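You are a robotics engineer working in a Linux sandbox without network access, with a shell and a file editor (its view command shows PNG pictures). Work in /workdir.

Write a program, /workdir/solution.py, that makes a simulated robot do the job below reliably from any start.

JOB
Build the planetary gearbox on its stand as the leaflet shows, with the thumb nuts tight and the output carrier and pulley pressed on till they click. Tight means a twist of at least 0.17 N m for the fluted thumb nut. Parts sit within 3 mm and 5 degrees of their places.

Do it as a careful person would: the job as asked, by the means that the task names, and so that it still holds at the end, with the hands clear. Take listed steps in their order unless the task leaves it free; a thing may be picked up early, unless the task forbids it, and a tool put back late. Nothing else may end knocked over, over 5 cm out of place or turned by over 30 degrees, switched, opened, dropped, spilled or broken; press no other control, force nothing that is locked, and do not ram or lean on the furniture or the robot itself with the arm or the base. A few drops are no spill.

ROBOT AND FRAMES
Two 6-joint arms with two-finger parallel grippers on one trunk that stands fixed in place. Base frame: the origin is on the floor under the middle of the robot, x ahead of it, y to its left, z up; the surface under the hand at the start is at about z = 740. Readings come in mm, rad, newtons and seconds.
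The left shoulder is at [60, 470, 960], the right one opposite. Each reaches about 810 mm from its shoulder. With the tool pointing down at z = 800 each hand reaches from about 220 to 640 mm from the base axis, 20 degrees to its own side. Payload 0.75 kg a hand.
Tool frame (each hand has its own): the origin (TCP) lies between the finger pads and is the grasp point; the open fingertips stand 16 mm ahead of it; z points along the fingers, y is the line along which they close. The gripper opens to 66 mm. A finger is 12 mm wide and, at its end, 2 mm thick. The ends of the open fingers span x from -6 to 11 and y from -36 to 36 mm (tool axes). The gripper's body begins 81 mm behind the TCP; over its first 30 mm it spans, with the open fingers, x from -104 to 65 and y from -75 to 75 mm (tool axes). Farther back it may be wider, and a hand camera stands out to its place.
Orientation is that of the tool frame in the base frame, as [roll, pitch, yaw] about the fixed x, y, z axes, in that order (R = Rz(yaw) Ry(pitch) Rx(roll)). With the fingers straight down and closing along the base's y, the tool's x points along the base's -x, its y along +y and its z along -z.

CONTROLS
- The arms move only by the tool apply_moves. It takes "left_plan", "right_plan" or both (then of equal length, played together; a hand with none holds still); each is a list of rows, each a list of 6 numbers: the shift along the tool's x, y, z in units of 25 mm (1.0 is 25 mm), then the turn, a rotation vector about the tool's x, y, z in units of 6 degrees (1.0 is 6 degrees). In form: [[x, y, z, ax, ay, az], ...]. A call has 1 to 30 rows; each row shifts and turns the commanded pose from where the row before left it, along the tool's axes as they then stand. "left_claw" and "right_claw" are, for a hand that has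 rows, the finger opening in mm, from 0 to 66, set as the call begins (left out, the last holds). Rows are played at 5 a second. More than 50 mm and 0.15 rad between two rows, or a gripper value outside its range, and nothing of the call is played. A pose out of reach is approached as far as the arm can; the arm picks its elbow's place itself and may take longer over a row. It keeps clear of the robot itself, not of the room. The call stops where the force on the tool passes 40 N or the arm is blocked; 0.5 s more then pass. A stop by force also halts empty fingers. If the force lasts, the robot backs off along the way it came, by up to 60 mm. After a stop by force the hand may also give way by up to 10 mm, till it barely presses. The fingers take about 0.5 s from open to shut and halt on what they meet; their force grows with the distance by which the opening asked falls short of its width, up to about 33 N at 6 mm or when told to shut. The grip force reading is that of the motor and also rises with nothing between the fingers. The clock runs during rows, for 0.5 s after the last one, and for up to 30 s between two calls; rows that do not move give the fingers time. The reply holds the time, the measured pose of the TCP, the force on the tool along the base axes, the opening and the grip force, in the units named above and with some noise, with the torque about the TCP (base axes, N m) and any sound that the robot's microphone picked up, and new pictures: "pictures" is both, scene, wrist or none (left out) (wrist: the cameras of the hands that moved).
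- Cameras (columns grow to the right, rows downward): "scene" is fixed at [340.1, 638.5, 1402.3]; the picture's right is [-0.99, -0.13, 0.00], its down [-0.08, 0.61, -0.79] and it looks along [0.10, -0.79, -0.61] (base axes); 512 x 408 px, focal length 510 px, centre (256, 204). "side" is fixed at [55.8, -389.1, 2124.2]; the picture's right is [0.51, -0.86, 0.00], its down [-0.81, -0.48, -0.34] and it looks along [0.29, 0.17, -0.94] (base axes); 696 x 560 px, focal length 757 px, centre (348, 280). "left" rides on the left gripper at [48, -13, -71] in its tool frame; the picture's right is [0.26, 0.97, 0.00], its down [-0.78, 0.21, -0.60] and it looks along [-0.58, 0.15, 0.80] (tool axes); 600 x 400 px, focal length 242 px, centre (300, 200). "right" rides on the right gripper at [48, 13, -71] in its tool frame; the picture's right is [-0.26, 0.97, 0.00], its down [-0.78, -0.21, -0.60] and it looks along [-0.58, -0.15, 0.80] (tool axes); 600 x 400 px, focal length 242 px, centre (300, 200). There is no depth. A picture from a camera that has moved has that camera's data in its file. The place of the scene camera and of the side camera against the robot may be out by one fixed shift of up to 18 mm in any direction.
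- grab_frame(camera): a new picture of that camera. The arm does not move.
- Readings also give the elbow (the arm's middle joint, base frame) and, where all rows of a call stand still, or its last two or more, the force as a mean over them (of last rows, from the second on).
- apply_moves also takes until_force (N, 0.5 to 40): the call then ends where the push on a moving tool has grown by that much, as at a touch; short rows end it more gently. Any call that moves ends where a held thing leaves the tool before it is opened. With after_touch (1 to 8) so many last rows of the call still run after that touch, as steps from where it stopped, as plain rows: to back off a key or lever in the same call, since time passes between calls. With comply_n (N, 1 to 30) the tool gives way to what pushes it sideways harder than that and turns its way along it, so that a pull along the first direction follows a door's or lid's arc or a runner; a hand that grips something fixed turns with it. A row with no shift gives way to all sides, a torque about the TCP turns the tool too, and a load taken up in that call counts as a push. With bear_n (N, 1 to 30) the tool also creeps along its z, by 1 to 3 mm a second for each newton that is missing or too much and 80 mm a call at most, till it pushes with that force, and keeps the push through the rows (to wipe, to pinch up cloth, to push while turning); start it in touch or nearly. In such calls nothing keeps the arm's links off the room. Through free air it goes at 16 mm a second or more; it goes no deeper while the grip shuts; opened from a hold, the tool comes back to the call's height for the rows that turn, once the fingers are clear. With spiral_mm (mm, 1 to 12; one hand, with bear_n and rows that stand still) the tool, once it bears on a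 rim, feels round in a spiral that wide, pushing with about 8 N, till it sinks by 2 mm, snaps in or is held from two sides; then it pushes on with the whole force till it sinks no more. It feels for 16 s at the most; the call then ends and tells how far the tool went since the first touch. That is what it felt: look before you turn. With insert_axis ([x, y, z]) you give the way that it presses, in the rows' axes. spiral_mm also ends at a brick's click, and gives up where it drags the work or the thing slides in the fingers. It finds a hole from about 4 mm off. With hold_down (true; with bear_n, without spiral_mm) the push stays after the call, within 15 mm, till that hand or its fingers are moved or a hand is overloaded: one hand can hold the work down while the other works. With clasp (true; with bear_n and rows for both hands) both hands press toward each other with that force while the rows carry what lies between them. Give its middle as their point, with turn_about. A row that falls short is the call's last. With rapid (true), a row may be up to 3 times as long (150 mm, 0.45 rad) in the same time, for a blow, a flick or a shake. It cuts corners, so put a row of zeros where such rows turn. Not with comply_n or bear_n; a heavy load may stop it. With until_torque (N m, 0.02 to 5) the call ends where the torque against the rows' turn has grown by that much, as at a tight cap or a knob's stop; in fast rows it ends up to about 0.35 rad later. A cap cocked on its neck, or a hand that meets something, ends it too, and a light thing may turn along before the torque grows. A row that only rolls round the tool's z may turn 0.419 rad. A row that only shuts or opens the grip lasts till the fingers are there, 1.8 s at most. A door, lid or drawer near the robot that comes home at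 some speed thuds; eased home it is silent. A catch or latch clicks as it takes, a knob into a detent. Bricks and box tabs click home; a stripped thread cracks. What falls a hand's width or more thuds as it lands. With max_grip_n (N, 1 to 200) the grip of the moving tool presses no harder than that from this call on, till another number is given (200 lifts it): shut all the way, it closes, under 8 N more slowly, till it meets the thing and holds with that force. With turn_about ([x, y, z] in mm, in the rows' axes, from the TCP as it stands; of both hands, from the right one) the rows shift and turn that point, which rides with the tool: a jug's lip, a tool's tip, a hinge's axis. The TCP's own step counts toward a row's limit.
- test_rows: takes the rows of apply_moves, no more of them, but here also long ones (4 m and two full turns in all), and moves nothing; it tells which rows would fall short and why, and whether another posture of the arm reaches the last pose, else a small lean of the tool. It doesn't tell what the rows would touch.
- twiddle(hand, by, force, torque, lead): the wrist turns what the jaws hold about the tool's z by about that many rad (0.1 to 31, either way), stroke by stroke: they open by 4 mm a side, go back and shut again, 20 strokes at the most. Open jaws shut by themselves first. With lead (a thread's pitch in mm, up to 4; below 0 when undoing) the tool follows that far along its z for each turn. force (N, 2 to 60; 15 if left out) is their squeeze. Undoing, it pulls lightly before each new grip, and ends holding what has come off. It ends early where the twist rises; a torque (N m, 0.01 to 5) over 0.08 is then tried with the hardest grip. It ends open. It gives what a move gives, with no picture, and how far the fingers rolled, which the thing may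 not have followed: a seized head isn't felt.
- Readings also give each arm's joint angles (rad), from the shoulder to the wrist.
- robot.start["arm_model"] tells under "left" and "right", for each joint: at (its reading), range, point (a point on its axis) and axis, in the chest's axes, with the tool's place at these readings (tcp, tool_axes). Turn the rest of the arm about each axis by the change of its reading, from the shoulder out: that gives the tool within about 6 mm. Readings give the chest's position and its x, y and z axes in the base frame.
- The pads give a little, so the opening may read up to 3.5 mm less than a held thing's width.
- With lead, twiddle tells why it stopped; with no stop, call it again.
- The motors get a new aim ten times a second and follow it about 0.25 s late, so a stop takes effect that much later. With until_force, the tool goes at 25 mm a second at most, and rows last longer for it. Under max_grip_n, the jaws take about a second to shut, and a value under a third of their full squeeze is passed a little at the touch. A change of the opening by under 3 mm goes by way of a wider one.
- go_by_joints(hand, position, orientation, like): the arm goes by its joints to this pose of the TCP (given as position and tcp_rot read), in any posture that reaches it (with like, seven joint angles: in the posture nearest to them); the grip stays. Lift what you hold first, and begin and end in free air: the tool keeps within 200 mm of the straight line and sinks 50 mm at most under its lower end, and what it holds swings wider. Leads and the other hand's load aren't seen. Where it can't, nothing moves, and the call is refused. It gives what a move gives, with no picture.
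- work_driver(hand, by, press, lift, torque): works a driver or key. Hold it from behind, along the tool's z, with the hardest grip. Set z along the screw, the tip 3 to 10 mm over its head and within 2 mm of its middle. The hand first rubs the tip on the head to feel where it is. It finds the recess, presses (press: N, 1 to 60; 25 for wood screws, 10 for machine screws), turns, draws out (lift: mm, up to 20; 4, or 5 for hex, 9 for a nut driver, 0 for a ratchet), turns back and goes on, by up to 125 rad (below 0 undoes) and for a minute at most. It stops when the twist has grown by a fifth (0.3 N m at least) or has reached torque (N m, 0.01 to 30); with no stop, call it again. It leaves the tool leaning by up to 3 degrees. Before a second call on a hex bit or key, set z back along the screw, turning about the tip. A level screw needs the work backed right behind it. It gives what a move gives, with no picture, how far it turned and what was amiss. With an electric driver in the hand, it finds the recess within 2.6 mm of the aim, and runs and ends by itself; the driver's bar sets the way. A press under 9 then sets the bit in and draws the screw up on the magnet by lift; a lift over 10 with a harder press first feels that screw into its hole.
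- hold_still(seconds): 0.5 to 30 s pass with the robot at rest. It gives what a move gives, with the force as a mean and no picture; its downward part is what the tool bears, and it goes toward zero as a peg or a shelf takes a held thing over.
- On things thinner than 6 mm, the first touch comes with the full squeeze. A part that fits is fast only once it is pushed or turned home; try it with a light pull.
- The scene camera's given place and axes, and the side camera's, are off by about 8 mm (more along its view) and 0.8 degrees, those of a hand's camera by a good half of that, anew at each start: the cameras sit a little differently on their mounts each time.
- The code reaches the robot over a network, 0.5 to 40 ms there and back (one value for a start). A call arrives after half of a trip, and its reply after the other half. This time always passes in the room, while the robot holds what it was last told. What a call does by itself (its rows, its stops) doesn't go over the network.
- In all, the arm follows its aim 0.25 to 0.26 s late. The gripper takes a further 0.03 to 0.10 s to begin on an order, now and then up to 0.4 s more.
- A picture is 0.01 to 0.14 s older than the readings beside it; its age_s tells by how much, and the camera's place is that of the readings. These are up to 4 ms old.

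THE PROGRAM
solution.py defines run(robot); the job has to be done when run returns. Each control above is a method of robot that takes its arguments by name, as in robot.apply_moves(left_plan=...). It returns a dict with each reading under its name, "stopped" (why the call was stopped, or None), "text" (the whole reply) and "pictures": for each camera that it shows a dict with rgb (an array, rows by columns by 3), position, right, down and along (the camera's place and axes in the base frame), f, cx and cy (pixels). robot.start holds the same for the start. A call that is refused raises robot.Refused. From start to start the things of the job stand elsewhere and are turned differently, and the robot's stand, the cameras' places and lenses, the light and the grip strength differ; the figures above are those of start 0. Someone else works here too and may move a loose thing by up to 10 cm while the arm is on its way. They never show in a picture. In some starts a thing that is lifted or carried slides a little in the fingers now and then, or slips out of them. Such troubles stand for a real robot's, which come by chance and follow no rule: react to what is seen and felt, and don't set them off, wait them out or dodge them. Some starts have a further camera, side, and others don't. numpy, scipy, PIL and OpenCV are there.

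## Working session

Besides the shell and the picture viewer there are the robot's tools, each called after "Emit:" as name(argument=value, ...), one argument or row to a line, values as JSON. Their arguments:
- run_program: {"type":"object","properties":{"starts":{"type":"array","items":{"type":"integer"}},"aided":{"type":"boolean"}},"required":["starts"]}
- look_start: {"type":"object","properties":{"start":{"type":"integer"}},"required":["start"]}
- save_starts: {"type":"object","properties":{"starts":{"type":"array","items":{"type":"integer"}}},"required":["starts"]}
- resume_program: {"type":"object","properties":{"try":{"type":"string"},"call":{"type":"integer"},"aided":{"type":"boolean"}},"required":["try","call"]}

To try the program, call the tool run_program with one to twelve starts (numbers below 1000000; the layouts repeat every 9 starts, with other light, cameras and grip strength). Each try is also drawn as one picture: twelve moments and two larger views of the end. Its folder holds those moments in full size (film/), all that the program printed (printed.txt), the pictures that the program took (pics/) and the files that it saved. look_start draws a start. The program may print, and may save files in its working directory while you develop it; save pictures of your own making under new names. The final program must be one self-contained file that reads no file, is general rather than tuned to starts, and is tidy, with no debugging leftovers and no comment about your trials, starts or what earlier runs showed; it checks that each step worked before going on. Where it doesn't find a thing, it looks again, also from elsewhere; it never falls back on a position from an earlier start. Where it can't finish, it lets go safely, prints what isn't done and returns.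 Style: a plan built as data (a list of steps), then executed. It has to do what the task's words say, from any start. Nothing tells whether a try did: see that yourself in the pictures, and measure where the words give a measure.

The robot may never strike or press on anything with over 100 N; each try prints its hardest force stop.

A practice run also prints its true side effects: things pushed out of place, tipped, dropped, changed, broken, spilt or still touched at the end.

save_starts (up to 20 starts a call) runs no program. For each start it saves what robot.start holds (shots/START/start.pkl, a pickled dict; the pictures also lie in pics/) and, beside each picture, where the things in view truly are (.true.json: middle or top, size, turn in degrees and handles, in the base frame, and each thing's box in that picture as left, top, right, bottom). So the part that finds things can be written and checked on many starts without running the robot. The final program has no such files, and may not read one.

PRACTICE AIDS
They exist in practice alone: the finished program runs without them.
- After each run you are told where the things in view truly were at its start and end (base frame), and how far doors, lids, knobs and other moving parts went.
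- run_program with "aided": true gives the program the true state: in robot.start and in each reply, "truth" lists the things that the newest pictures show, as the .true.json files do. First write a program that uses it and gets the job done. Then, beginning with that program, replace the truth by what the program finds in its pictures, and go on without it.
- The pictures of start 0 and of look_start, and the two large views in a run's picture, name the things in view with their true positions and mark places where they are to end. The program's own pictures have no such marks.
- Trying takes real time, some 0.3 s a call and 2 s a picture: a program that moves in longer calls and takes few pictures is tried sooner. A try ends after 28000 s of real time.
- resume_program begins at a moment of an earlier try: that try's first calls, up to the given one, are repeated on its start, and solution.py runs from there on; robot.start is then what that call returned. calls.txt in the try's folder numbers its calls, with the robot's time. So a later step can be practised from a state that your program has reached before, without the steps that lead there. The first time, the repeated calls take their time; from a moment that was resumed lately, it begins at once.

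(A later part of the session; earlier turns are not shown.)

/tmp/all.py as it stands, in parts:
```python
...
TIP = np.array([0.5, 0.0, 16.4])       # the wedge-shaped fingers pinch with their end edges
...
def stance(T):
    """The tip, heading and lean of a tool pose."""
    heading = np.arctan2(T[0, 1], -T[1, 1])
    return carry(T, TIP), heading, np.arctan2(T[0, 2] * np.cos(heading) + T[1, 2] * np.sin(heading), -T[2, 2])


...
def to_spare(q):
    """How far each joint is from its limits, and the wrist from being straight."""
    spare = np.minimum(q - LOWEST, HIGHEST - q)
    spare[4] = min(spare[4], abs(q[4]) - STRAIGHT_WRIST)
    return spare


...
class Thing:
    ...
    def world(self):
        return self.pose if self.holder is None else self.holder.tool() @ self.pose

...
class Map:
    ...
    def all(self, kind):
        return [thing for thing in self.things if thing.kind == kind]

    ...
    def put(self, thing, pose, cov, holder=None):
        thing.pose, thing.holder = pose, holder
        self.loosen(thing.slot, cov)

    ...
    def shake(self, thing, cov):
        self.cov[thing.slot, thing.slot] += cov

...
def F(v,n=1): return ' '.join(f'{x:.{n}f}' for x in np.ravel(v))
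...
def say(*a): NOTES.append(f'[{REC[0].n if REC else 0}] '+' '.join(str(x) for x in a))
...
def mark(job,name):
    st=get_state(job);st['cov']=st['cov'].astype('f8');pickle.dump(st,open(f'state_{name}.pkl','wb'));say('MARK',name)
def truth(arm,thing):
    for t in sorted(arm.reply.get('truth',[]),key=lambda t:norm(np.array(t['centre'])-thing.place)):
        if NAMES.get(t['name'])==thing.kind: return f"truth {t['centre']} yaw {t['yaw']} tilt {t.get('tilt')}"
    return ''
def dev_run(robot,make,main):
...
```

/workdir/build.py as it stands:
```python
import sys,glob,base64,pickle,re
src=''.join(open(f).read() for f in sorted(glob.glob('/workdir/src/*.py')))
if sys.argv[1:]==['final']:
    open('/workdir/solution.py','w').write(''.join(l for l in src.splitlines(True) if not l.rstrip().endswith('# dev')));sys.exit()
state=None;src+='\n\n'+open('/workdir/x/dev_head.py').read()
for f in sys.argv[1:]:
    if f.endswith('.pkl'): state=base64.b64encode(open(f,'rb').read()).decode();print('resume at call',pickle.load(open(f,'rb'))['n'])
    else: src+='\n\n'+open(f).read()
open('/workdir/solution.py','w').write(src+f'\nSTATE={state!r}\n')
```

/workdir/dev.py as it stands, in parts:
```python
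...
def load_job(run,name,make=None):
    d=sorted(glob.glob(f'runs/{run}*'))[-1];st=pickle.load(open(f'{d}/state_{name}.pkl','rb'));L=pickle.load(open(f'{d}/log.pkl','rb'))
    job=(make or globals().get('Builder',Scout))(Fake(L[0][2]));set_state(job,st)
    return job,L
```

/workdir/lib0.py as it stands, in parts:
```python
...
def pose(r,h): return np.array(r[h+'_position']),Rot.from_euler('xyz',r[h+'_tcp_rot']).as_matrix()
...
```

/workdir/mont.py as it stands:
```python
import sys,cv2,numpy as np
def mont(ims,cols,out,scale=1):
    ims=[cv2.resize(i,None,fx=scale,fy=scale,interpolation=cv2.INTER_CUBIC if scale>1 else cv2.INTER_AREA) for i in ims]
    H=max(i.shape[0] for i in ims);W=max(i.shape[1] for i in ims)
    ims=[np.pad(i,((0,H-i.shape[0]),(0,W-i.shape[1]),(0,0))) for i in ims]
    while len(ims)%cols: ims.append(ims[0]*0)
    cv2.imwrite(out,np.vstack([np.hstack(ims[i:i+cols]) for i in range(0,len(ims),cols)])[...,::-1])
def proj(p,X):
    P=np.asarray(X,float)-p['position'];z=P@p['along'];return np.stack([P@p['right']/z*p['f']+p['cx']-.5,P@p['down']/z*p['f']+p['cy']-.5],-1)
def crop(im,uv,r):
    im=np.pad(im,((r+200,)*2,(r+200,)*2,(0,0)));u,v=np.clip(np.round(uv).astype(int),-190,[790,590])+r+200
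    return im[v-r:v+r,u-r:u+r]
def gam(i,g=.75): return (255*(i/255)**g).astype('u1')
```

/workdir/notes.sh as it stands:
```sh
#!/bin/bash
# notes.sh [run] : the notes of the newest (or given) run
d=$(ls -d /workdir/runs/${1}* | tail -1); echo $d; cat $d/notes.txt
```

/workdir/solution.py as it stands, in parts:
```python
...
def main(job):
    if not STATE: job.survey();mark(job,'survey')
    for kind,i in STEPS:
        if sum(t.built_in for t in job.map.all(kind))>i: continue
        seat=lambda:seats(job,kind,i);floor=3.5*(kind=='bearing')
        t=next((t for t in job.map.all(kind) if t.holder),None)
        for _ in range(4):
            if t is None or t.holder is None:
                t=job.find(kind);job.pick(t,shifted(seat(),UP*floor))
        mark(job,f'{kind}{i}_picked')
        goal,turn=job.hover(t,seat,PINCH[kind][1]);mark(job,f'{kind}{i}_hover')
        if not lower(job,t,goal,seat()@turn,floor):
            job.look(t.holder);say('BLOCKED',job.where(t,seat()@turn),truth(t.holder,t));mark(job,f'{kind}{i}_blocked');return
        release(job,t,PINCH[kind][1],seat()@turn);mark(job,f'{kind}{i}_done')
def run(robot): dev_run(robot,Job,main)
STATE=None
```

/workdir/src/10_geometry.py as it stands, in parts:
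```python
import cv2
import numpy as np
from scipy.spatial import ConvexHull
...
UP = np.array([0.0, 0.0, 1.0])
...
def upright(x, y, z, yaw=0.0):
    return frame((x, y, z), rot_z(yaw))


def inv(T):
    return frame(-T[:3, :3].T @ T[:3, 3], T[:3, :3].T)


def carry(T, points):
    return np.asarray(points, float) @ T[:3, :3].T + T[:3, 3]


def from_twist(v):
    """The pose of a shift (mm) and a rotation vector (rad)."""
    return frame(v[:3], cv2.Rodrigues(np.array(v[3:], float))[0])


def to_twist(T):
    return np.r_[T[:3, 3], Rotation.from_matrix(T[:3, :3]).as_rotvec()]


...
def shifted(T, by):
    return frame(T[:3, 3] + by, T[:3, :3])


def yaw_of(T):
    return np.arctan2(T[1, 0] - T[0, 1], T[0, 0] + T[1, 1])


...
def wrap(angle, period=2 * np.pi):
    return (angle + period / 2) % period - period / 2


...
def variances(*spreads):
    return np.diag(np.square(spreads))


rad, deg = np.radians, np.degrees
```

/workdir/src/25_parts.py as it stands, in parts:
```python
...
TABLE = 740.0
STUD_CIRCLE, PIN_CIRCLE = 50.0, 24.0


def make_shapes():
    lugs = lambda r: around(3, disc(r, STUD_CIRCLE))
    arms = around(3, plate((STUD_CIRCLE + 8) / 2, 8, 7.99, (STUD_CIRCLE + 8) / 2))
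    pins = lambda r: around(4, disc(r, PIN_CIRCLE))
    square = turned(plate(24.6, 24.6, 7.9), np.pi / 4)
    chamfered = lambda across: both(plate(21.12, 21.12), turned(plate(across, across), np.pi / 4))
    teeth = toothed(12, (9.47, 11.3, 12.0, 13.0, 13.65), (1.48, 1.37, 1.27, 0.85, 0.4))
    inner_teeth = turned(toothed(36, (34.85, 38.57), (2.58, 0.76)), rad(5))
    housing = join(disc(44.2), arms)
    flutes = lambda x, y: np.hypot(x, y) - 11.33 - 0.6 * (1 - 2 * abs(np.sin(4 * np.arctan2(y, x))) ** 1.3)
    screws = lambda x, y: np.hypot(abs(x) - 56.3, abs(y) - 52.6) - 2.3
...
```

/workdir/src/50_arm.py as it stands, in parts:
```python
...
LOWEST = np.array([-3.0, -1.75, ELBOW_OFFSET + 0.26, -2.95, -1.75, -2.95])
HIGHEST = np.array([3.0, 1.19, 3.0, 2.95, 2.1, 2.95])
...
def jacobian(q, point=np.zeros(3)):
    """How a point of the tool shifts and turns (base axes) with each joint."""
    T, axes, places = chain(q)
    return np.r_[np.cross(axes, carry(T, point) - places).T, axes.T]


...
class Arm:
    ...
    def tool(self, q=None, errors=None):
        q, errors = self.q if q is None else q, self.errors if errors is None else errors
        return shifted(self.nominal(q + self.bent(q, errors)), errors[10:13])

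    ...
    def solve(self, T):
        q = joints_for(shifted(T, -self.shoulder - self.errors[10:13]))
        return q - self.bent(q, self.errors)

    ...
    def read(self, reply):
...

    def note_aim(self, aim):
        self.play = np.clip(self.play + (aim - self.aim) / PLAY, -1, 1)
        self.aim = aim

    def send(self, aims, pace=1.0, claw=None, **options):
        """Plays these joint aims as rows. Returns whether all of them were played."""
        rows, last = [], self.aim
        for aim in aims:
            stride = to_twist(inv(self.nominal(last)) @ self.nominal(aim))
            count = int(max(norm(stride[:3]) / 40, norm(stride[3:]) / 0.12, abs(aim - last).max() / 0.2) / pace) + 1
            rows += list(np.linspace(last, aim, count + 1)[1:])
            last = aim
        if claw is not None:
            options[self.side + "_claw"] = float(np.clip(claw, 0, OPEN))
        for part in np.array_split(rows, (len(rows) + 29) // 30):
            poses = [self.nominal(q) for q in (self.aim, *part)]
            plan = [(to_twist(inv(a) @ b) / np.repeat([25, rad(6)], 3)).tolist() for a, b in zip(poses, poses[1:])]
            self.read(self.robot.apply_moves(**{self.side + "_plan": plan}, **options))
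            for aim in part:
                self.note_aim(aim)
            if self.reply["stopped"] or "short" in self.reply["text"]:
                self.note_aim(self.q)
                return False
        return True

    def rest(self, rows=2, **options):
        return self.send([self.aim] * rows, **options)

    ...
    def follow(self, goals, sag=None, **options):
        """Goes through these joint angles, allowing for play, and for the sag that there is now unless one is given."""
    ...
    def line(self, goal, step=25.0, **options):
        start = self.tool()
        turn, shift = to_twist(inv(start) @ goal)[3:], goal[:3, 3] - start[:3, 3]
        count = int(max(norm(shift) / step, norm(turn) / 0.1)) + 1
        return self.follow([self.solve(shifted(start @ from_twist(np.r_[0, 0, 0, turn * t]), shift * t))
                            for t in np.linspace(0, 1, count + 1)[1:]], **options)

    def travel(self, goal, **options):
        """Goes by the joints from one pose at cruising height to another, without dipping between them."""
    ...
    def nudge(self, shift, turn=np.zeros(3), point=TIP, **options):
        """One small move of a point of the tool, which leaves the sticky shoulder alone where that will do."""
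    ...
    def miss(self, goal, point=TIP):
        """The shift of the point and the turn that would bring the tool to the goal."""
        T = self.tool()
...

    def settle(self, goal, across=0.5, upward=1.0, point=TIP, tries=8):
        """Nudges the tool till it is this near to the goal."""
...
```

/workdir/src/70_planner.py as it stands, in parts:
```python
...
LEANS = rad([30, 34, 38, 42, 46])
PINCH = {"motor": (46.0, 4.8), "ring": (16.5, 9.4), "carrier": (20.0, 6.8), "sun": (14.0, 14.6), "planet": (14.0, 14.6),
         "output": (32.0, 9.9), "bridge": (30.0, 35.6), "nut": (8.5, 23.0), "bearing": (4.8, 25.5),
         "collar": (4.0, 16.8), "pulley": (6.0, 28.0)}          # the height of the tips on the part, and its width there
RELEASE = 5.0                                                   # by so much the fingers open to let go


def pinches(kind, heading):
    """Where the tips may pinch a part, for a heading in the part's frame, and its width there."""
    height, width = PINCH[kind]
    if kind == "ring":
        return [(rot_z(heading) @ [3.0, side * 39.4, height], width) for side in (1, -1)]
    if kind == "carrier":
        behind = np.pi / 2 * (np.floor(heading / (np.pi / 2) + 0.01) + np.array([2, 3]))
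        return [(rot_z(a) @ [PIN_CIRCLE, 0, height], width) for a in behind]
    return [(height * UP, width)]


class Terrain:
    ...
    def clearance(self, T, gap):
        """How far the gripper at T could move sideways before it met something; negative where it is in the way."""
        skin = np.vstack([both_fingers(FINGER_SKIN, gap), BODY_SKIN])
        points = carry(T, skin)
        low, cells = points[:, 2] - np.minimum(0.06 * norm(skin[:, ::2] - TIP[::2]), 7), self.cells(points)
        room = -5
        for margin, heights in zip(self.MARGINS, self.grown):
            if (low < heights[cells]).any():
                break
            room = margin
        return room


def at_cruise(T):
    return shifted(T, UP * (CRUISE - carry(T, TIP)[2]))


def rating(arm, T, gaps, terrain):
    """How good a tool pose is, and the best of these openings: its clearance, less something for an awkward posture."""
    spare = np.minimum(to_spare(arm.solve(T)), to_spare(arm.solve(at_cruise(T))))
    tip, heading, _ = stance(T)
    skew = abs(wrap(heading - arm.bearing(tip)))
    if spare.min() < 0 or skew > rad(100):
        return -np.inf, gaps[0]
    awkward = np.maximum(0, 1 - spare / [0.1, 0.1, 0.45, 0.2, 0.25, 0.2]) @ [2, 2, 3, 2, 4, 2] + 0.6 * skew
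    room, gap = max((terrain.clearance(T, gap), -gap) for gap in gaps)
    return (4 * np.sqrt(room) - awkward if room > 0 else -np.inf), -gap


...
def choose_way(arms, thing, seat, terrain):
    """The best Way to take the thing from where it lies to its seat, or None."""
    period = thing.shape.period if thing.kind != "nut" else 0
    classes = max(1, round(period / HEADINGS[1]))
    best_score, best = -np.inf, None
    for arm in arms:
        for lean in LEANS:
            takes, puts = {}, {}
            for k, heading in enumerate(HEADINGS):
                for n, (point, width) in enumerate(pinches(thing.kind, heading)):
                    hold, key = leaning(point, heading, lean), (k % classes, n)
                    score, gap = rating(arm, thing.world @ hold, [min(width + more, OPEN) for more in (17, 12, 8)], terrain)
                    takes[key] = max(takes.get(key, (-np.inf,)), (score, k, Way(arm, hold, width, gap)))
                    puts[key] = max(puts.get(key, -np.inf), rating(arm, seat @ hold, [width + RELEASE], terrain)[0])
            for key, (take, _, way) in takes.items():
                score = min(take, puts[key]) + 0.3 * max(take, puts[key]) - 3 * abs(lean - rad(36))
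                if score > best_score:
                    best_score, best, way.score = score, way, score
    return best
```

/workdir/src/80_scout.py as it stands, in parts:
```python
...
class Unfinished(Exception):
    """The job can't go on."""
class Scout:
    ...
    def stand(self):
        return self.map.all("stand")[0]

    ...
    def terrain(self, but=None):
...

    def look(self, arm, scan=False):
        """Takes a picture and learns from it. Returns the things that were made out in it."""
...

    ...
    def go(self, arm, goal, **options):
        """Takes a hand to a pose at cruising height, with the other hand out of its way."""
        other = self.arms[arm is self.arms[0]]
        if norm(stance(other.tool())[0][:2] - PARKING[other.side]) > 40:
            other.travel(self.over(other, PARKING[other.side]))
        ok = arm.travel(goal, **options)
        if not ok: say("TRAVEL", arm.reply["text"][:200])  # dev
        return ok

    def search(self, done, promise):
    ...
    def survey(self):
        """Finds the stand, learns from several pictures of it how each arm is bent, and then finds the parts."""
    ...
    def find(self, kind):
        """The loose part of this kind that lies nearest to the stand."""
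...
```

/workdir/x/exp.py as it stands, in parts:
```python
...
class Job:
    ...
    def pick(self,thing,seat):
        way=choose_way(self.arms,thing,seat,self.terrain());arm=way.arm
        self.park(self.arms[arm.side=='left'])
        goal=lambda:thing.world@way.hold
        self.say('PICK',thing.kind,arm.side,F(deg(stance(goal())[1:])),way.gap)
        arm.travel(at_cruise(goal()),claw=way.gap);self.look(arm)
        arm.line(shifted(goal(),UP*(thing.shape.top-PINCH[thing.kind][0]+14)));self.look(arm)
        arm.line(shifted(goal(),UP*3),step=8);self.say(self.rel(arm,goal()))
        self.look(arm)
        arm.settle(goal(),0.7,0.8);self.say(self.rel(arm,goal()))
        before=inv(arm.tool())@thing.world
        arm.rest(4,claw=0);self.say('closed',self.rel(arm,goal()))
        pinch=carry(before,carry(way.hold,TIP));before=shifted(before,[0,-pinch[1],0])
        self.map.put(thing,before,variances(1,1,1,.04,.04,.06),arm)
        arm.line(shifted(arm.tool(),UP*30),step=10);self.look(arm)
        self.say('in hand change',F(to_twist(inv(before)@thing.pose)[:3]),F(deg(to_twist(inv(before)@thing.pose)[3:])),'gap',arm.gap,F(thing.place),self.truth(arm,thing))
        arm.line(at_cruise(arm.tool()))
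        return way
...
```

```bash
cd /workdir && python3 - <<'E'
import re
p='src/70_planner.py';s=open(p).read()
a=s.index('PINCH = {');b=s.index('RELEASE = ')
s=s[:a]+'''RELEASE = 5.0                           # by so much the fingers open to let go
'''+s[s.index('\n',b)+1:]
s=s.replace('height, width = PINCH[kind]','height, width = FITTING[kind].pinch, FITTING[kind].width')
s=s.replace('''    if spare.min() < 0 or skew > rad(100):
        return -np.inf, gaps[0]
    awkward = np.maximum(0, 1 - spare / [0.1, 0.1, 0.45, 0.2, 0.25, 0.2]) @ [2, 2, 3, 2, 4, 2] + 0.6 * skew
    room, gap = max((terrain.clearance(T, gap), -gap) for gap in gaps)
    return (4 * np.sqrt(room) - awkward if room > 0 else -np.inf), -gap
''','''    if spare.min() < -leeway or skew > rad(100):
        return -np.inf, gaps[0]
    awkward = np.maximum(0, 1 - spare / [0.1, 0.1, 0.45, 0.2, 0.25, 0.2]) ** 2 @ [2, 2, 5, 2, 4, 2] + 0.6 * skew
    room, gap = max((terrain.clearance(T, gap), -gap) for gap in gaps)
    return (4 * np.sqrt(room) - awkward if room > -leeway else -np.inf), -gap
''').replace('def rating(arm, T, gaps, terrain):','def rating(arm, T, gaps, terrain, leeway=0.0):')
open(p,'w').write(s)
p='src/25_parts.py';s=open(p).read()
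s=s.replace('''STUD_CIRCLE, PIN_CIRCLE = 50.0, 24.0
''','''STUD_CIRCLE, PIN_CIRCLE = 50.0, 24.0

# pinch, width: the height of the fingertips on the part, and its width there.
# seat, entry: the height over the table of the part's underside when it is home, and where it first meets its guide.
# let_go: how far over its seat the part is left to slide home, where the fingers can't follow.
Fitting = namedtuple("Fitting", "pinch width seat entry let_go")
FITTING = {"motor": Fitting(46.0, 4.8, 5.8, 15.7, 0), "ring": Fitting(16.5, 9.4, 43.9, 101.0, 0),
           "carrier": Fitting(20.0, 6.8, 48.7, 67.1, 0), "sun": Fitting(14.5, 14.6, 53.6, 67.1, 3),
           "planet": Fitting(14.5, 14.6, 53.6, 79.1, 5), "output": Fitting(32.0, 9.9, 72.2, 79.1, 0),
           "bridge": Fitting(30.0, 35.6, 64.8, 102.0, 0), "nut": Fitting(8.5, 23.0, 90.6, 101.0, 0),
           "bearing": Fitting(4.8, 25.5, 94.7, 121.8, 3.5), "collar": Fitting(4.0, 16.8, 102.6, 121.8, 0),
           "pulley": Fitting(6.0, 28.0, 109.9, 121.8, 0)}
''')
open(p,'w').write(s)
p='src/10_geometry.py';s=open(p).read()
s=s.replace('import cv2\n','from collections import namedtuple\n\nimport cv2\n',1)
open(p,'w').write(s)
p='src/50_arm.py';s=open(p).read()
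s=s.replace('''        for aim in aims:
            stride''','''        for aim in np.clip(aims, LOWEST - 0.13, HIGHEST + 0.1):
            stride''')
s=s.replace('''    def note_aim(self, aim):''','''    def push(self):
        """How hard the tool bears down, going by the shoulder's torque, in which friction shows least."""
        J = jacobian(self.q)[:, 1]
        return J @ np.r_[self.force, 1000 * self.torque] / J[2]

    def note_aim(self, aim):''')
open(p,'w').write(s)
p='src/80_scout.py';s=open(p).read()
s=s.replace('''        ok = arm.travel(goal, **options)
        if not ok: say("TRAVEL", arm.reply["text"][:200])  # dev
        return ok
''','''        return any(arm.travel(goal, **options) for _ in range(3))
''')
open(p,'w').write(s)
p='src/50_arm.py';s=open(p).read()
s=s.replace('''                self.note_aim(self.q)
''','''                say("STOP", self.side, self.reply["stopped"], [l for l in self.reply["text"].split("\\n") if "short" in l], F(self.q, 2))  # dev
                self.note_aim(self.q)
''').replace('''            for aim in part:
                self.note_aim(aim)
''','''            for aim in part:
                self.note_aim(aim)
            if "heard" in self.reply["text"]: say("HEARD", self.reply.get("heard"))  # dev
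''')
open(p,'w').write(s)
E
cat > x/seq.py <<'E'
class Retry(Exception): pass
class Job(Scout):
    def rel(self,arm,goal):
        s,t=arm.miss(goal);return 'miss '+F(s)+' | '+F(deg(t))+' F '+F(arm.force)+' gap '+F(arm.gap)
    def built(self,kind): return [t for t in self.map.all(kind) if t.built_in]
    def seat_of(self,kind,number):
        S=self.stand.pose;y0=yaw_of(S)
        at=lambda T,yaw,r=0,a=0:upright(*(T[:2,3]+r*np.array([np.cos(a),np.sin(a)])),TABLE+FITTING[kind].seat,yaw)
        one=lambda k:self.built(k)[0].pose
        if kind in('motor','ring','bridge'): return at(S,y0)
        if kind=='carrier': return at(one('motor'),y0)
        if kind=='nut': return at(S,y0,STUD_CIRCLE,y0+number*2*np.pi/3)
        phi=wrap(yaw_of(one('carrier'))-y0,np.pi/2);r=wrap(yaw_of(one('ring'))-y0,rad(10))
        if kind=='sun': return at(one('motor'),y0+4*phi-3*r)
        if kind=='planet': return at(one('carrier'),y0+rad(15)-2*phi+3*r,PIN_CIRCLE,y0+phi+number*np.pi/2)
        if kind=='output': return at(one('carrier'),y0+phi)
        return at(one('output'),y0)
    def pick(self,thing,seat):
        way=choose_way(self.arms,thing,seat,self.terrain());arm=way.arm
        goal=lambda:thing.world@way.hold
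        say('PICK',thing.kind,arm.side,F(deg(stance(goal())[1:])),way.gap,F(way.score))
        self.go(arm,at_cruise(goal()),claw=way.gap)
        if thing not in self.look(arm,True): return False
        arm.line(shifted(goal(),UP*(thing.shape.top-FITTING[thing.kind].pinch+14)))
        if thing not in self.look(arm,True): arm.line(at_cruise(arm.tool()));return False
        arm.line(shifted(goal(),UP*3),step=8);say(self.rel(arm,goal()))
        if thing not in self.look(arm,True): arm.line(at_cruise(arm.tool()));return False
        arm.settle(goal(),0.7,0.8);say(self.rel(arm,goal()))
        before=inv(arm.tool())@thing.world
        arm.rest(4,claw=0);say('closed',self.rel(arm,goal()))
        pinch=carry(before,carry(way.hold,TIP));before=shifted(before,[0,-pinch[1],0])
        self.map.put(thing,before,variances(1,1,1,.04,.04,.06),arm)
        arm.line(shifted(arm.tool(),UP*30),step=10);self.look(arm)
        say('in hand change',F(to_twist(inv(before)@thing.pose)[:3]),F(deg(to_twist(inv(before)@thing.pose)[3:])),'gap',arm.gap,F(thing.place),truth(arm,thing))
        arm.line(at_cruise(arm.tool()))
        return True
    def goal(self,height,aside=(0,0),twist=0.0):
        return shifted(self.seat()@upright(0,0,0,self.turn+twist),[*aside,height])@inv(self.part.pose)@inv(from_twist(self.map.jitter))
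    def choose_turn(self,height):
        t=self.part;ter=self.terrain(t);self.turn=0
        period=t.shape.period if t.shape.period and t.kind!='nut' else rad(5)
        sc,self.turn=max((rating(t.holder,self.goal(height,twist=a),[FITTING[t.kind].width+RELEASE],ter,.08)[0],a) for a in np.arange(0,2*np.pi-.01,period))
        say('TURN',F(sc),F(deg(stance(self.goal(0))[1:])),F(t.holder.solve(self.goal(0)),2))
        if sc==-np.inf: raise Unfinished('no way')
    def hover(self):
        t=self.part;arm=t.holder;f=FITTING[t.kind];e=f.entry-f.seat
        self.go(arm,at_cruise(self.goal(e)));self.map.shake(t,variances(.5,.5,.5,.02,.02,.02));self.look(arm)
        self.choose_turn(f.let_go)
        arm.line(self.goal(e+14+54*(t.kind=='motor')));self.look(arm)
        arm.line(self.goal(e+7),step=8);self.look(arm)
        arm.settle(self.goal(e+4),.6,2,point=t.pose[:3,3],tries=5);self.look(arm);say(self.where(),truth(arm,t))
    def where(self,thing=None):
        thing=thing or self.part;seat=self.seat()@upright(0,0,0,self.turn);a=thing.holder
        v=to_twist(inv(seat)@(a.tool()@from_twist(self.map.jitter)@thing.pose if a else thing.pose));v[:3]=seat[:3,:3]@v[:3];v[3:]=seat[:3,:3]@v[3:]
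        return 'off '+F(v[:3])+' | '+F(deg(v[3:]))+(' F '+F(a.force)+' push '+F(a.push())+' gap '+F(a.gap) if a else '')
    def lower(self,floor):
        t=self.part;arm=t.holder;f=FITTING[t.kind];e=f.entry-f.seat;stuck=0;lowest=np.inf
        for k in range(90):
            p=t.pose[:3,3];h=-arm.miss(self.goal(0),p)[0][2];push=arm.push()
            if h<floor+.7 or h<floor+2 and push>4: return True
            if h<lowest-1: lowest,stuck=h,0
            elif push>2.5: stuck+=1
            if stuck>40: return False
            if stuck%8==3: self.look(arm)
            r=min(.35*np.sqrt(max(stuck-3,0)),2)
            s,turn=arm.miss(self.goal(0,r*np.array([np.cos(2.4*stuck),np.sin(2.4*stuck)]),rad(2)*r*np.sin(stuck*.9)*(t.shape.turns>0)),p)
            w=.7 if stuck or h>e-1 else .4
            s=s*w;s[2]=-np.clip(min(2 if h>e-3 else 3,h-floor+.3,(3.8-push)*.8),-1,3)
            arm.nudge(s,turn*w,p);say(self.where(),'stuck'*(stuck>0))
        return False
    def release(self):
        t=self.part;arm=t.holder;seat=self.seat()@upright(0,0,0,self.turn)
        arm.rest(4,claw=FITTING[t.kind].width+RELEASE);self.map.put(t,seat,variances(.7,.7,1.5+FITTING[t.kind].let_go/2,.02,.02,.06));t.built_in=True
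        for o in self.map.things:
            if o.built_in and o.kind!='stand': self.map.shake(o,variances(.2,.2,.1,.002,.002,.04))
        arm.line(shifted(arm.tool(),UP*25),step=8);self.look(arm);say('PLACED',t.kind,self.where(t),truth(arm,t))
        arm.line(at_cruise(arm.tool()))
    def begin(self,kind,i):
        self.seat=lambda:self.seat_of(kind,i)
        self.part=next((t for t in self.map.all(kind) if t.holder),None)
        if self.part: self.choose_turn(FITTING[kind].let_go)
    def bring(self,kind,i):
        self.begin(kind,i);t=self.part
        for _ in range(4):
            if t is None or t.holder is None:
                t=self.find(kind);self.pick(t,shifted(self.seat(),UP*FITTING[kind].let_go))
        mark(self,f'{kind}{i}_picked');self.begin(kind,i)
        self.hover();mark(self,f'{kind}{i}_hover')
STEPS=[('motor',0),('ring',0),('carrier',0),('sun',0)]+[('planet',i) for i in (0,1,3,2)]+[('output',0),('bridge',0)]+[('nut',i) for i in range(3)]+[('bearing',0),('collar',0),('pulley',0)]
def sequence(job,until=None):
    if not STATE: job.survey();mark(job,'survey')
    for n,(kind,i) in enumerate(STEPS):
        if len(job.built(kind))>[k for k,_ in STEPS[:n]].count(kind): continue
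        job.bring(kind,i)
        if kind==until: return
        if not job.lower(FITTING[kind].let_go):
            job.look(job.part.holder);say('BLOCKED',job.where(),truth(job.part.holder,job.part));mark(job,f'{kind}{i}_blocked');return
        job.release();mark(job,f'{kind}{i}_done')
def run(robot): dev_run(robot,Job,main)
E
echo "def main(job): sequence(job,'output')" > x/m.py
./py - <<'E'
from dev import *
job,L=load_job('020_start1','sun0_done')
a=job.arms[1]
for k in range(200,214): a.read(L[k-1][2]);print(k,F(a.force),F(a.push()))
E
./py build.py x/seq.py x/m.py runs/020_start1/state_sun0_done.pkl
```

```text
200 -3.4 -3.8 0.7 -0.3
201 0.9 1.3 1.8 2.0
202 1.8 1.9 0.4 0.8
203 -3.3 -4.2 1.5 0.6
204 -0.2 -0.4 3.7 3.6
205 -3.5 -4.3 2.1 1.1
206 -2.1 0.1 4.1 3.8
207 -0.1 -0.5 -0.1 0.0
208 -0.7 -1.8 0.7 0.2
209 -0.2 -1.2 0.9 0.6
210 -2.4 -4.0 2.4 1.5
211 -3.0 -4.1 3.4 2.2
212 -4.6 -4.2 5.5 4.2
213 -3.2 -3.1 6.3 5.4
resume at call 217
```

Emit:
resume_program(
  try="020_start1",
  call=217,
  aided=true,
)

```text
start 1: the program ran to its end; ended at 363 s after 13 calls; force stops 0; side effects: gb planet2 is still touched; picture: runs/021_start1/film.png
truly, at the start (base frame, mm): sun gear middle [466.0, -68.0, 749.0], turned -94.0 degrees; bare stepper motor middle [391.0, 6.0, 771.0], turned -89.0 degrees; ring gear housing middle [695.0, 153.0, 751.0], turned -89.0 degrees; pinned planet carrier middle [466.0, 134.0, 755.0], turned -54.0 degrees; bearing bridge middle [657.0, -192.0, 758.0], turned -79.0 degrees; sealed bearing middle [733.0, -299.0, 744.0], turned -114.0 degrees; spacer collar middle [619.0, -384.0, 744.0], turned -124.0 degrees; planet gear middle [470.0, -131.0, 749.0], turned 84.0 degrees; planet gear middle [384.0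, -215.0, 749.0], turned 109.0 degrees; planet gear middle [558.0, -133.0, 749.0], turned 38.0 degrees; planet gear middle [527.0, -227.0, 749.0], turned 108.0 degrees; output carrier middle [633.0, -305.0, 765.0], turned -61.0 degrees; belt pulley middle [494.0, -365.0, 748.0], turned -61.0 degrees; fluted thumb nut middle [747.0, -395.0, 748.0], turned -66.0 degrees; fluted thumb nut middle [628.0, -449.0, 748.0], turned -123.0 degrees; fluted thumb nut middle [443.0, -391.0, 748.0], turned -114.0 degrees
truly, at the end (base frame, mm): sun gear middle [585.0, -40.0, 804.0], turned 177.0 degrees; bare stepper motor middle [585.0, -40.0, 777.0], turned -180.0 degrees; ring gear housing middle [591.0, -40.0, 795.0], turned -90.0 degrees; pinned planet carrier middle [584.0, -40.0, 805.0], turned 0.0 degrees; bearing bridge middle [657.0, -192.0, 758.0], turned -79.0 degrees; sealed bearing middle [733.0, -299.0, 744.0], turned -114.0 degrees; spacer collar middle [619.0, -384.0, 744.0], turned -124.0 degrees; planet gear middle [470.0, -131.0, 749.0], turned 84.0 degrees; planet gear middle [384.0, -215.0, 749.0], turned 109.0 degrees; planet gear middle [556.0, -133.0, 901.0], turned 38.0 degrees; planet gear middle [527.0, -227.0, 749.0], turned 108.0 degrees; output carrier middle [633.0, -305.0, 765.0], turned -61.0 degrees; belt pulley middle [494.0, -365.0, 748.0], turned -61.0 degrees; fluted thumb nut middle [747.0, -395.0, 748.0], turned -66.0 degrees; fluted thumb nut middle [628.0, -449.0, 748.0], turned -123.0 degrees; fluted thumb nut middle [443.0, -391.0, 748.0], turned -114.0 degrees
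CRASH
```

```bash
cd /workdir && ./notes.sh | cut -c1-200 | tail -22
```

```text
[230] TURN -inf 50.4 41.9 0.62 0.96 1.02 0.34 0.48 2.58
[230] Traceback (most recent call last):
  File "solution.py", line 1260, in dev_run
    main(job)
    ~~~~^^^^^
  File "solution.py", line 1369, in main
    def main(job): sequence(job,'output')
                   ~~~~~~~~^^^^^^^^^^^^^^
  File "solution.py", line 1361, in sequence
    job.bring(kind,i)
    ~~~~~~~~~^^^^^^^^
  File "solution.py", line 1354, in bring
    mark(self,f'{kind}{i}_picked');self.begin(kind,i)
                                   ~~~~~~~~~~^^^^^^^^
  File "solution.py", line 1348, in begin
    if self.part: self.choose_turn(FITTING[kind].let_go)
                  ~~~~~~~~~~~~~~~~^^^^^^^^^^^^^^^^^^^^^^
  File "solution.py", line 1311, in choose_turn
    if sc==-np.inf: raise Unfinished('no way')
                    ^^^^^^^^^^^^^^^^^^^^^^^^^^
<run_path>.Unfinished: no way
```

```bash
cd /workdir && ./notes.sh | cut -c1-200 | head -14; cat > /tmp/p2.py <<'E'
from dev import *
exec(open('x/seq.py').read())
job,L=load_job('021_start1','planet0_picked',Job)
t=job.part=[t for t in job.map.things if t.holder][0];job.seat=lambda:job.seat_of('planet',0);job.turn=0
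ter=job.terrain(t);print(to_twist(t.pose),carry(inv(t.pose),TIP),job.map.jitter)
for a in range(0,360,30):
    T=job.goal(5,twist=rad(a));print(a,F(deg(stance(T)[1:])),F(stance(T)[0]),ter.clearance(T,19.6),F(to_spare(t.holder.solve(T)),2),F(to_spare(t.holder.solve(at_cruise(T))),2))
E
./py /tmp/p2.py
```

```text
/workdir/runs/021_start1
[217] PICK planet right 73.6 42.0 31.6 10.4
[219] look right sta:0.75/0.8 rin:0.69/2.6 car:0.78/2.2 sun:0.75/0.8 pla:0.70/1.0 pla:0.70/1.5 pla:0.75/0.1 jit -0.2 0.2 0.2
[221] look right sta:0.72/2.2 pla:0.72/0.3 pla:0.73/1.0 jit -0.1 -0.3 0.3
[222] miss -0.5 -3.2 -4.2 | -0.1 0.1 -0.4 F -2.5 -0.6 1.7 gap 31.5
[223] look right pla:0.73/1.0 jit -0.1 -0.2 0.1
[226] miss 0.4 0.5 0.7 | -0.0 -0.4 0.1 F -2.1 -1.1 1.2 gap 31.5
[227] closed miss 0.4 0.4 0.7 | -0.0 -0.4 0.1 F -2.4 -0.9 1.1 gap 14.0
[229] look right sta:0.72/1.9 pla*:0.71/0.9 pla:0.71/0.3 jit -0.2 -0.2 0.4
[229] in hand change 0.3 -0.2 0.8 0.1 0.0 -0.1 gap 14.0 553.2 -127.3 769.7 truth [557.0, -133.0, 779.0] yaw 38.0 tilt 0
[230] MARK planet0_picked
[230] TURN -inf 50.4 41.9 0.62 0.96 1.02 0.34 0.48 2.58
[230] Traceback (most recent call last):
  File "solution.py", line 1260, in dev_run
[-7.82  0.52 26.42  2.21  1.4   0.84] [-0.59 -0.26 13.02] [-0.17 -0.22  0.39  0.   -0.   -0.  ]
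0 80.4 41.9 603.4 -34.9 812.0 1 2.48 0.00 0.08 2.33 0.81 0.96 2.48 -0.01 -0.26 2.41 0.82 0.76
30 110.4 41.9 603.7 -34.9 812.0 -5 2.53 -0.17 -0.26 2.26 0.60 1.31 2.53 -0.03 -0.26 2.26 0.49 1.21
60 140.4 41.9 604.1 -34.8 812.0 -5 2.51 -0.17 -0.26 2.30 0.26 1.69 2.51 -0.05 -0.26 2.27 0.17 1.61
90 170.4 41.9 604.3 -34.6 812.0 4 2.46 -0.17 -0.26 2.46 -0.01 2.11 2.46 -0.06 -0.26 2.42 -0.10 2.04
120 -159.6 41.9 604.4 -34.2 812.0 0 2.37 -0.17 -0.26 2.76 -0.17 2.62 2.37 -0.06 -0.26 2.73 -0.28 2.58
150 -129.6 41.9 604.3 -33.9 812.0 -5 2.29 -0.17 -0.26 0.00 -0.56 0.06 2.29 -0.06 -0.26 0.02 -0.67 0.09
180 -99.6 41.9 604.0 -33.7 812.0 1 2.20 -0.17 -0.26 0.33 -0.42 0.59 2.20 -0.06 -0.26 0.37 -0.52 0.66
210 -69.6 41.9 603.7 -33.6 812.0 -5 2.14 -0.17 -0.26 0.52 -0.17 1.02 2.14 -0.05 -0.26 0.55 -0.26 1.11
240 -39.6 41.9 603.4 -33.7 812.0 2 2.11 -0.17 -0.26 0.58 0.15 1.41 2.11 -0.04 -0.26 0.58 0.05 1.50
270 -9.6 41.9 603.1 -34.0 812.0 -5 2.14 -0.17 -0.26 0.49 0.51 1.84 2.14 -0.02 -0.26 0.47 0.39 1.94
300 20.4 41.9 603.1 -34.3 812.0 -5 2.24 0.22 0.52 0.34 0.38 2.24 2.24 0.34 0.43 0.23 0.57 2.38
330 50.4 41.9 603.2 -34.6 812.0 -5 2.38 0.24 0.56 2.61 0.28 0.36 2.38 0.36 0.47 2.71 0.48 0.24
```

```bash
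cd /workdir && python3 - <<'E'
p='src/70_planner.py';s=open(p).read()
s=s.replace('''        """How far the gripper at T could move sideways before it met something; negative where it is in the way."""''','''        """How far the gripper at T could move sideways before it met something; if negative, how deep it is in it."""''')
s=s.replace('''        room = -5
        for margin, heights in zip(self.MARGINS, self.grown):
            if (low < heights[cells]).any():
                break
            room = margin
        return room
''','''        overlaps = [(heights[cells] - low).max() for heights in self.grown]
        return max((m for m, overlap in zip(self.MARGINS, overlaps) if overlap < 0), default=-overlaps[0])
''')
s=s.replace('''    return (4 * np.sqrt(room) - awkward if room > -leeway else -np.inf), -gap''','''    return (4 * np.sign(room) * np.sqrt(abs(room)) - awkward if room > -50 * leeway else -np.inf), -gap''')
s=s.replace("rating(arm, seat @ hold,","rating(arm, shifted(seat, -UP) @ hold,")
open(p,'w').write(s)
E
./py /tmp/p2.py;./py build.py x/seq.py x/m.py runs/020_start1/state_sun0_done.pkl
```

```text
[-7.82  0.52 26.42  2.21  1.4   0.84] [-0.59 -0.26 13.02] [-0.17 -0.22  0.39  0.   -0.   -0.  ]
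0 80.4 41.9 603.4 -34.9 812.0 1 2.48 0.00 0.08 2.33 0.81 0.96 2.48 -0.01 -0.26 2.41 0.82 0.76
30 110.4 41.9 603.7 -34.9 812.0 -8.72380491301044 2.53 -0.17 -0.26 2.26 0.60 1.31 2.53 -0.03 -0.26 2.26 0.49 1.21
60 140.4 41.9 604.1 -34.8 812.0 -23.52225623826621 2.51 -0.17 -0.26 2.30 0.26 1.69 2.51 -0.05 -0.26 2.27 0.17 1.61
90 170.4 41.9 604.3 -34.6 812.0 4 2.46 -0.17 -0.26 2.46 -0.01 2.11 2.46 -0.06 -0.26 2.42 -0.10 2.04
120 -159.6 41.9 604.4 -34.2 812.0 0 2.37 -0.17 -0.26 2.76 -0.17 2.62 2.37 -0.06 -0.26 2.73 -0.28 2.58
150 -129.6 41.9 604.3 -33.9 812.0 -24.523789509351104 2.29 -0.17 -0.26 0.00 -0.56 0.06 2.29 -0.06 -0.26 0.02 -0.67 0.09
180 -99.6 41.9 604.0 -33.7 812.0 1 2.20 -0.17 -0.26 0.33 -0.42 0.59 2.20 -0.06 -0.26 0.37 -0.52 0.66
210 -69.6 41.9 603.7 -33.6 812.0 -4.234036343087155 2.14 -0.17 -0.26 0.52 -0.17 1.02 2.14 -0.05 -0.26 0.55 -0.26 1.11
240 -39.6 41.9 603.4 -33.7 812.0 2 2.11 -0.17 -0.26 0.58 0.15 1.41 2.11 -0.04 -0.26 0.58 0.05 1.50
270 -9.6 41.9 603.1 -34.0 812.0 -6.815245987199887 2.14 -0.17 -0.26 0.49 0.51 1.84 2.14 -0.02 -0.26 0.47 0.39 1.94
300 20.4 41.9 603.1 -34.3 812.0 -0.9988703107339916 2.24 0.22 0.52 0.34 0.38 2.24 2.24 0.34 0.43 0.23 0.57 2.38
330 50.4 41.9 603.2 -34.6 812.0 -0.18811035040960178 2.38 0.24 0.56 2.61 0.28 0.36 2.38 0.36 0.47 2.71 0.48 0.24
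resume at call 217
```

Emit:
resume_program(
  try="020_start1",
  call=217,
  aided=true,
)

```text
start 1: the program ran to its end; ended at 589 s after 191 calls; force stops 0; side effects: gb upper is still touched; picture: runs/022_start1/film.png
truly, at the start (base frame, mm): sun gear middle [466.0, -68.0, 749.0], turned -94.0 degrees; bare stepper motor middle [391.0, 6.0, 771.0], turned -89.0 degrees; ring gear housing middle [695.0, 153.0, 751.0], turned -89.0 degrees; pinned planet carrier middle [466.0, 134.0, 755.0], turned -54.0 degrees; bearing bridge middle [657.0, -192.0, 758.0], turned -79.0 degrees; sealed bearing middle [733.0, -299.0, 744.0], turned -114.0 degrees; spacer collar middle [619.0, -384.0, 744.0], turned -124.0 degrees; planet gear middle [470.0, -131.0, 749.0], turned 84.0 degrees; planet gear middle [384.0, -215.0, 749.0], turned 109.0 degrees; planet gear middle [558.0, -133.0, 749.0], turned 38.0 degrees; planet gear middle [527.0, -227.0, 749.0], turned 108.0 degrees; output carrier middle [633.0, -305.0, 765.0], turned -61.0 degrees; belt pulley middle [494.0, -365.0, 748.0], turned -61.0 degrees; fluted thumb nut middle [747.0, -395.0, 748.0], turned -66.0 degrees; fluted thumb nut middle [628.0, -449.0, 748.0], turned -123.0 degrees; fluted thumb nut middle [443.0, -391.0, 748.0], turned -114.0 degrees
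truly, at the end (base frame, mm): sun gear middle [584.0, -41.0, 804.0], turned 178.0 degrees; bare stepper motor middle [585.0, -40.0, 777.0], turned -180.0 degrees; ring gear housing middle [591.0, -41.0, 795.0], turned -90.0 degrees; pinned planet carrier middle [584.0, -41.0, 805.0], turned 1.0 degrees; bearing bridge middle [657.0, -192.0, 758.0], turned -79.0 degrees; sealed bearing middle [733.0, -299.0, 744.0], turned -114.0 degrees; spacer collar middle [619.0, -384.0, 744.0], turned -124.0 degrees; planet gear middle [584.0, -17.0, 804.0], turned 77.0 degrees; planet gear middle [560.0, -41.0, 804.0], turned 135.0 degrees; planet gear middle [608.0, -40.0, 804.0], turned -13.0 degrees; planet gear middle [584.0, -64.0, 804.0], turned 46.0 degrees; output carrier middle [584.0, -41.0, 847.0], turned -89.0 degrees; belt pulley middle [494.0, -365.0, 748.0], turned -61.0 degrees; fluted thumb nut middle [747.0, -395.0, 748.0], turned -66.0 degrees; fluted thumb nut middle [628.0, -449.0, 748.0], turned -123.0 degrees; fluted thumb nut middle [443.0, -391.0, 748.0], turned -114.0 degrees
```

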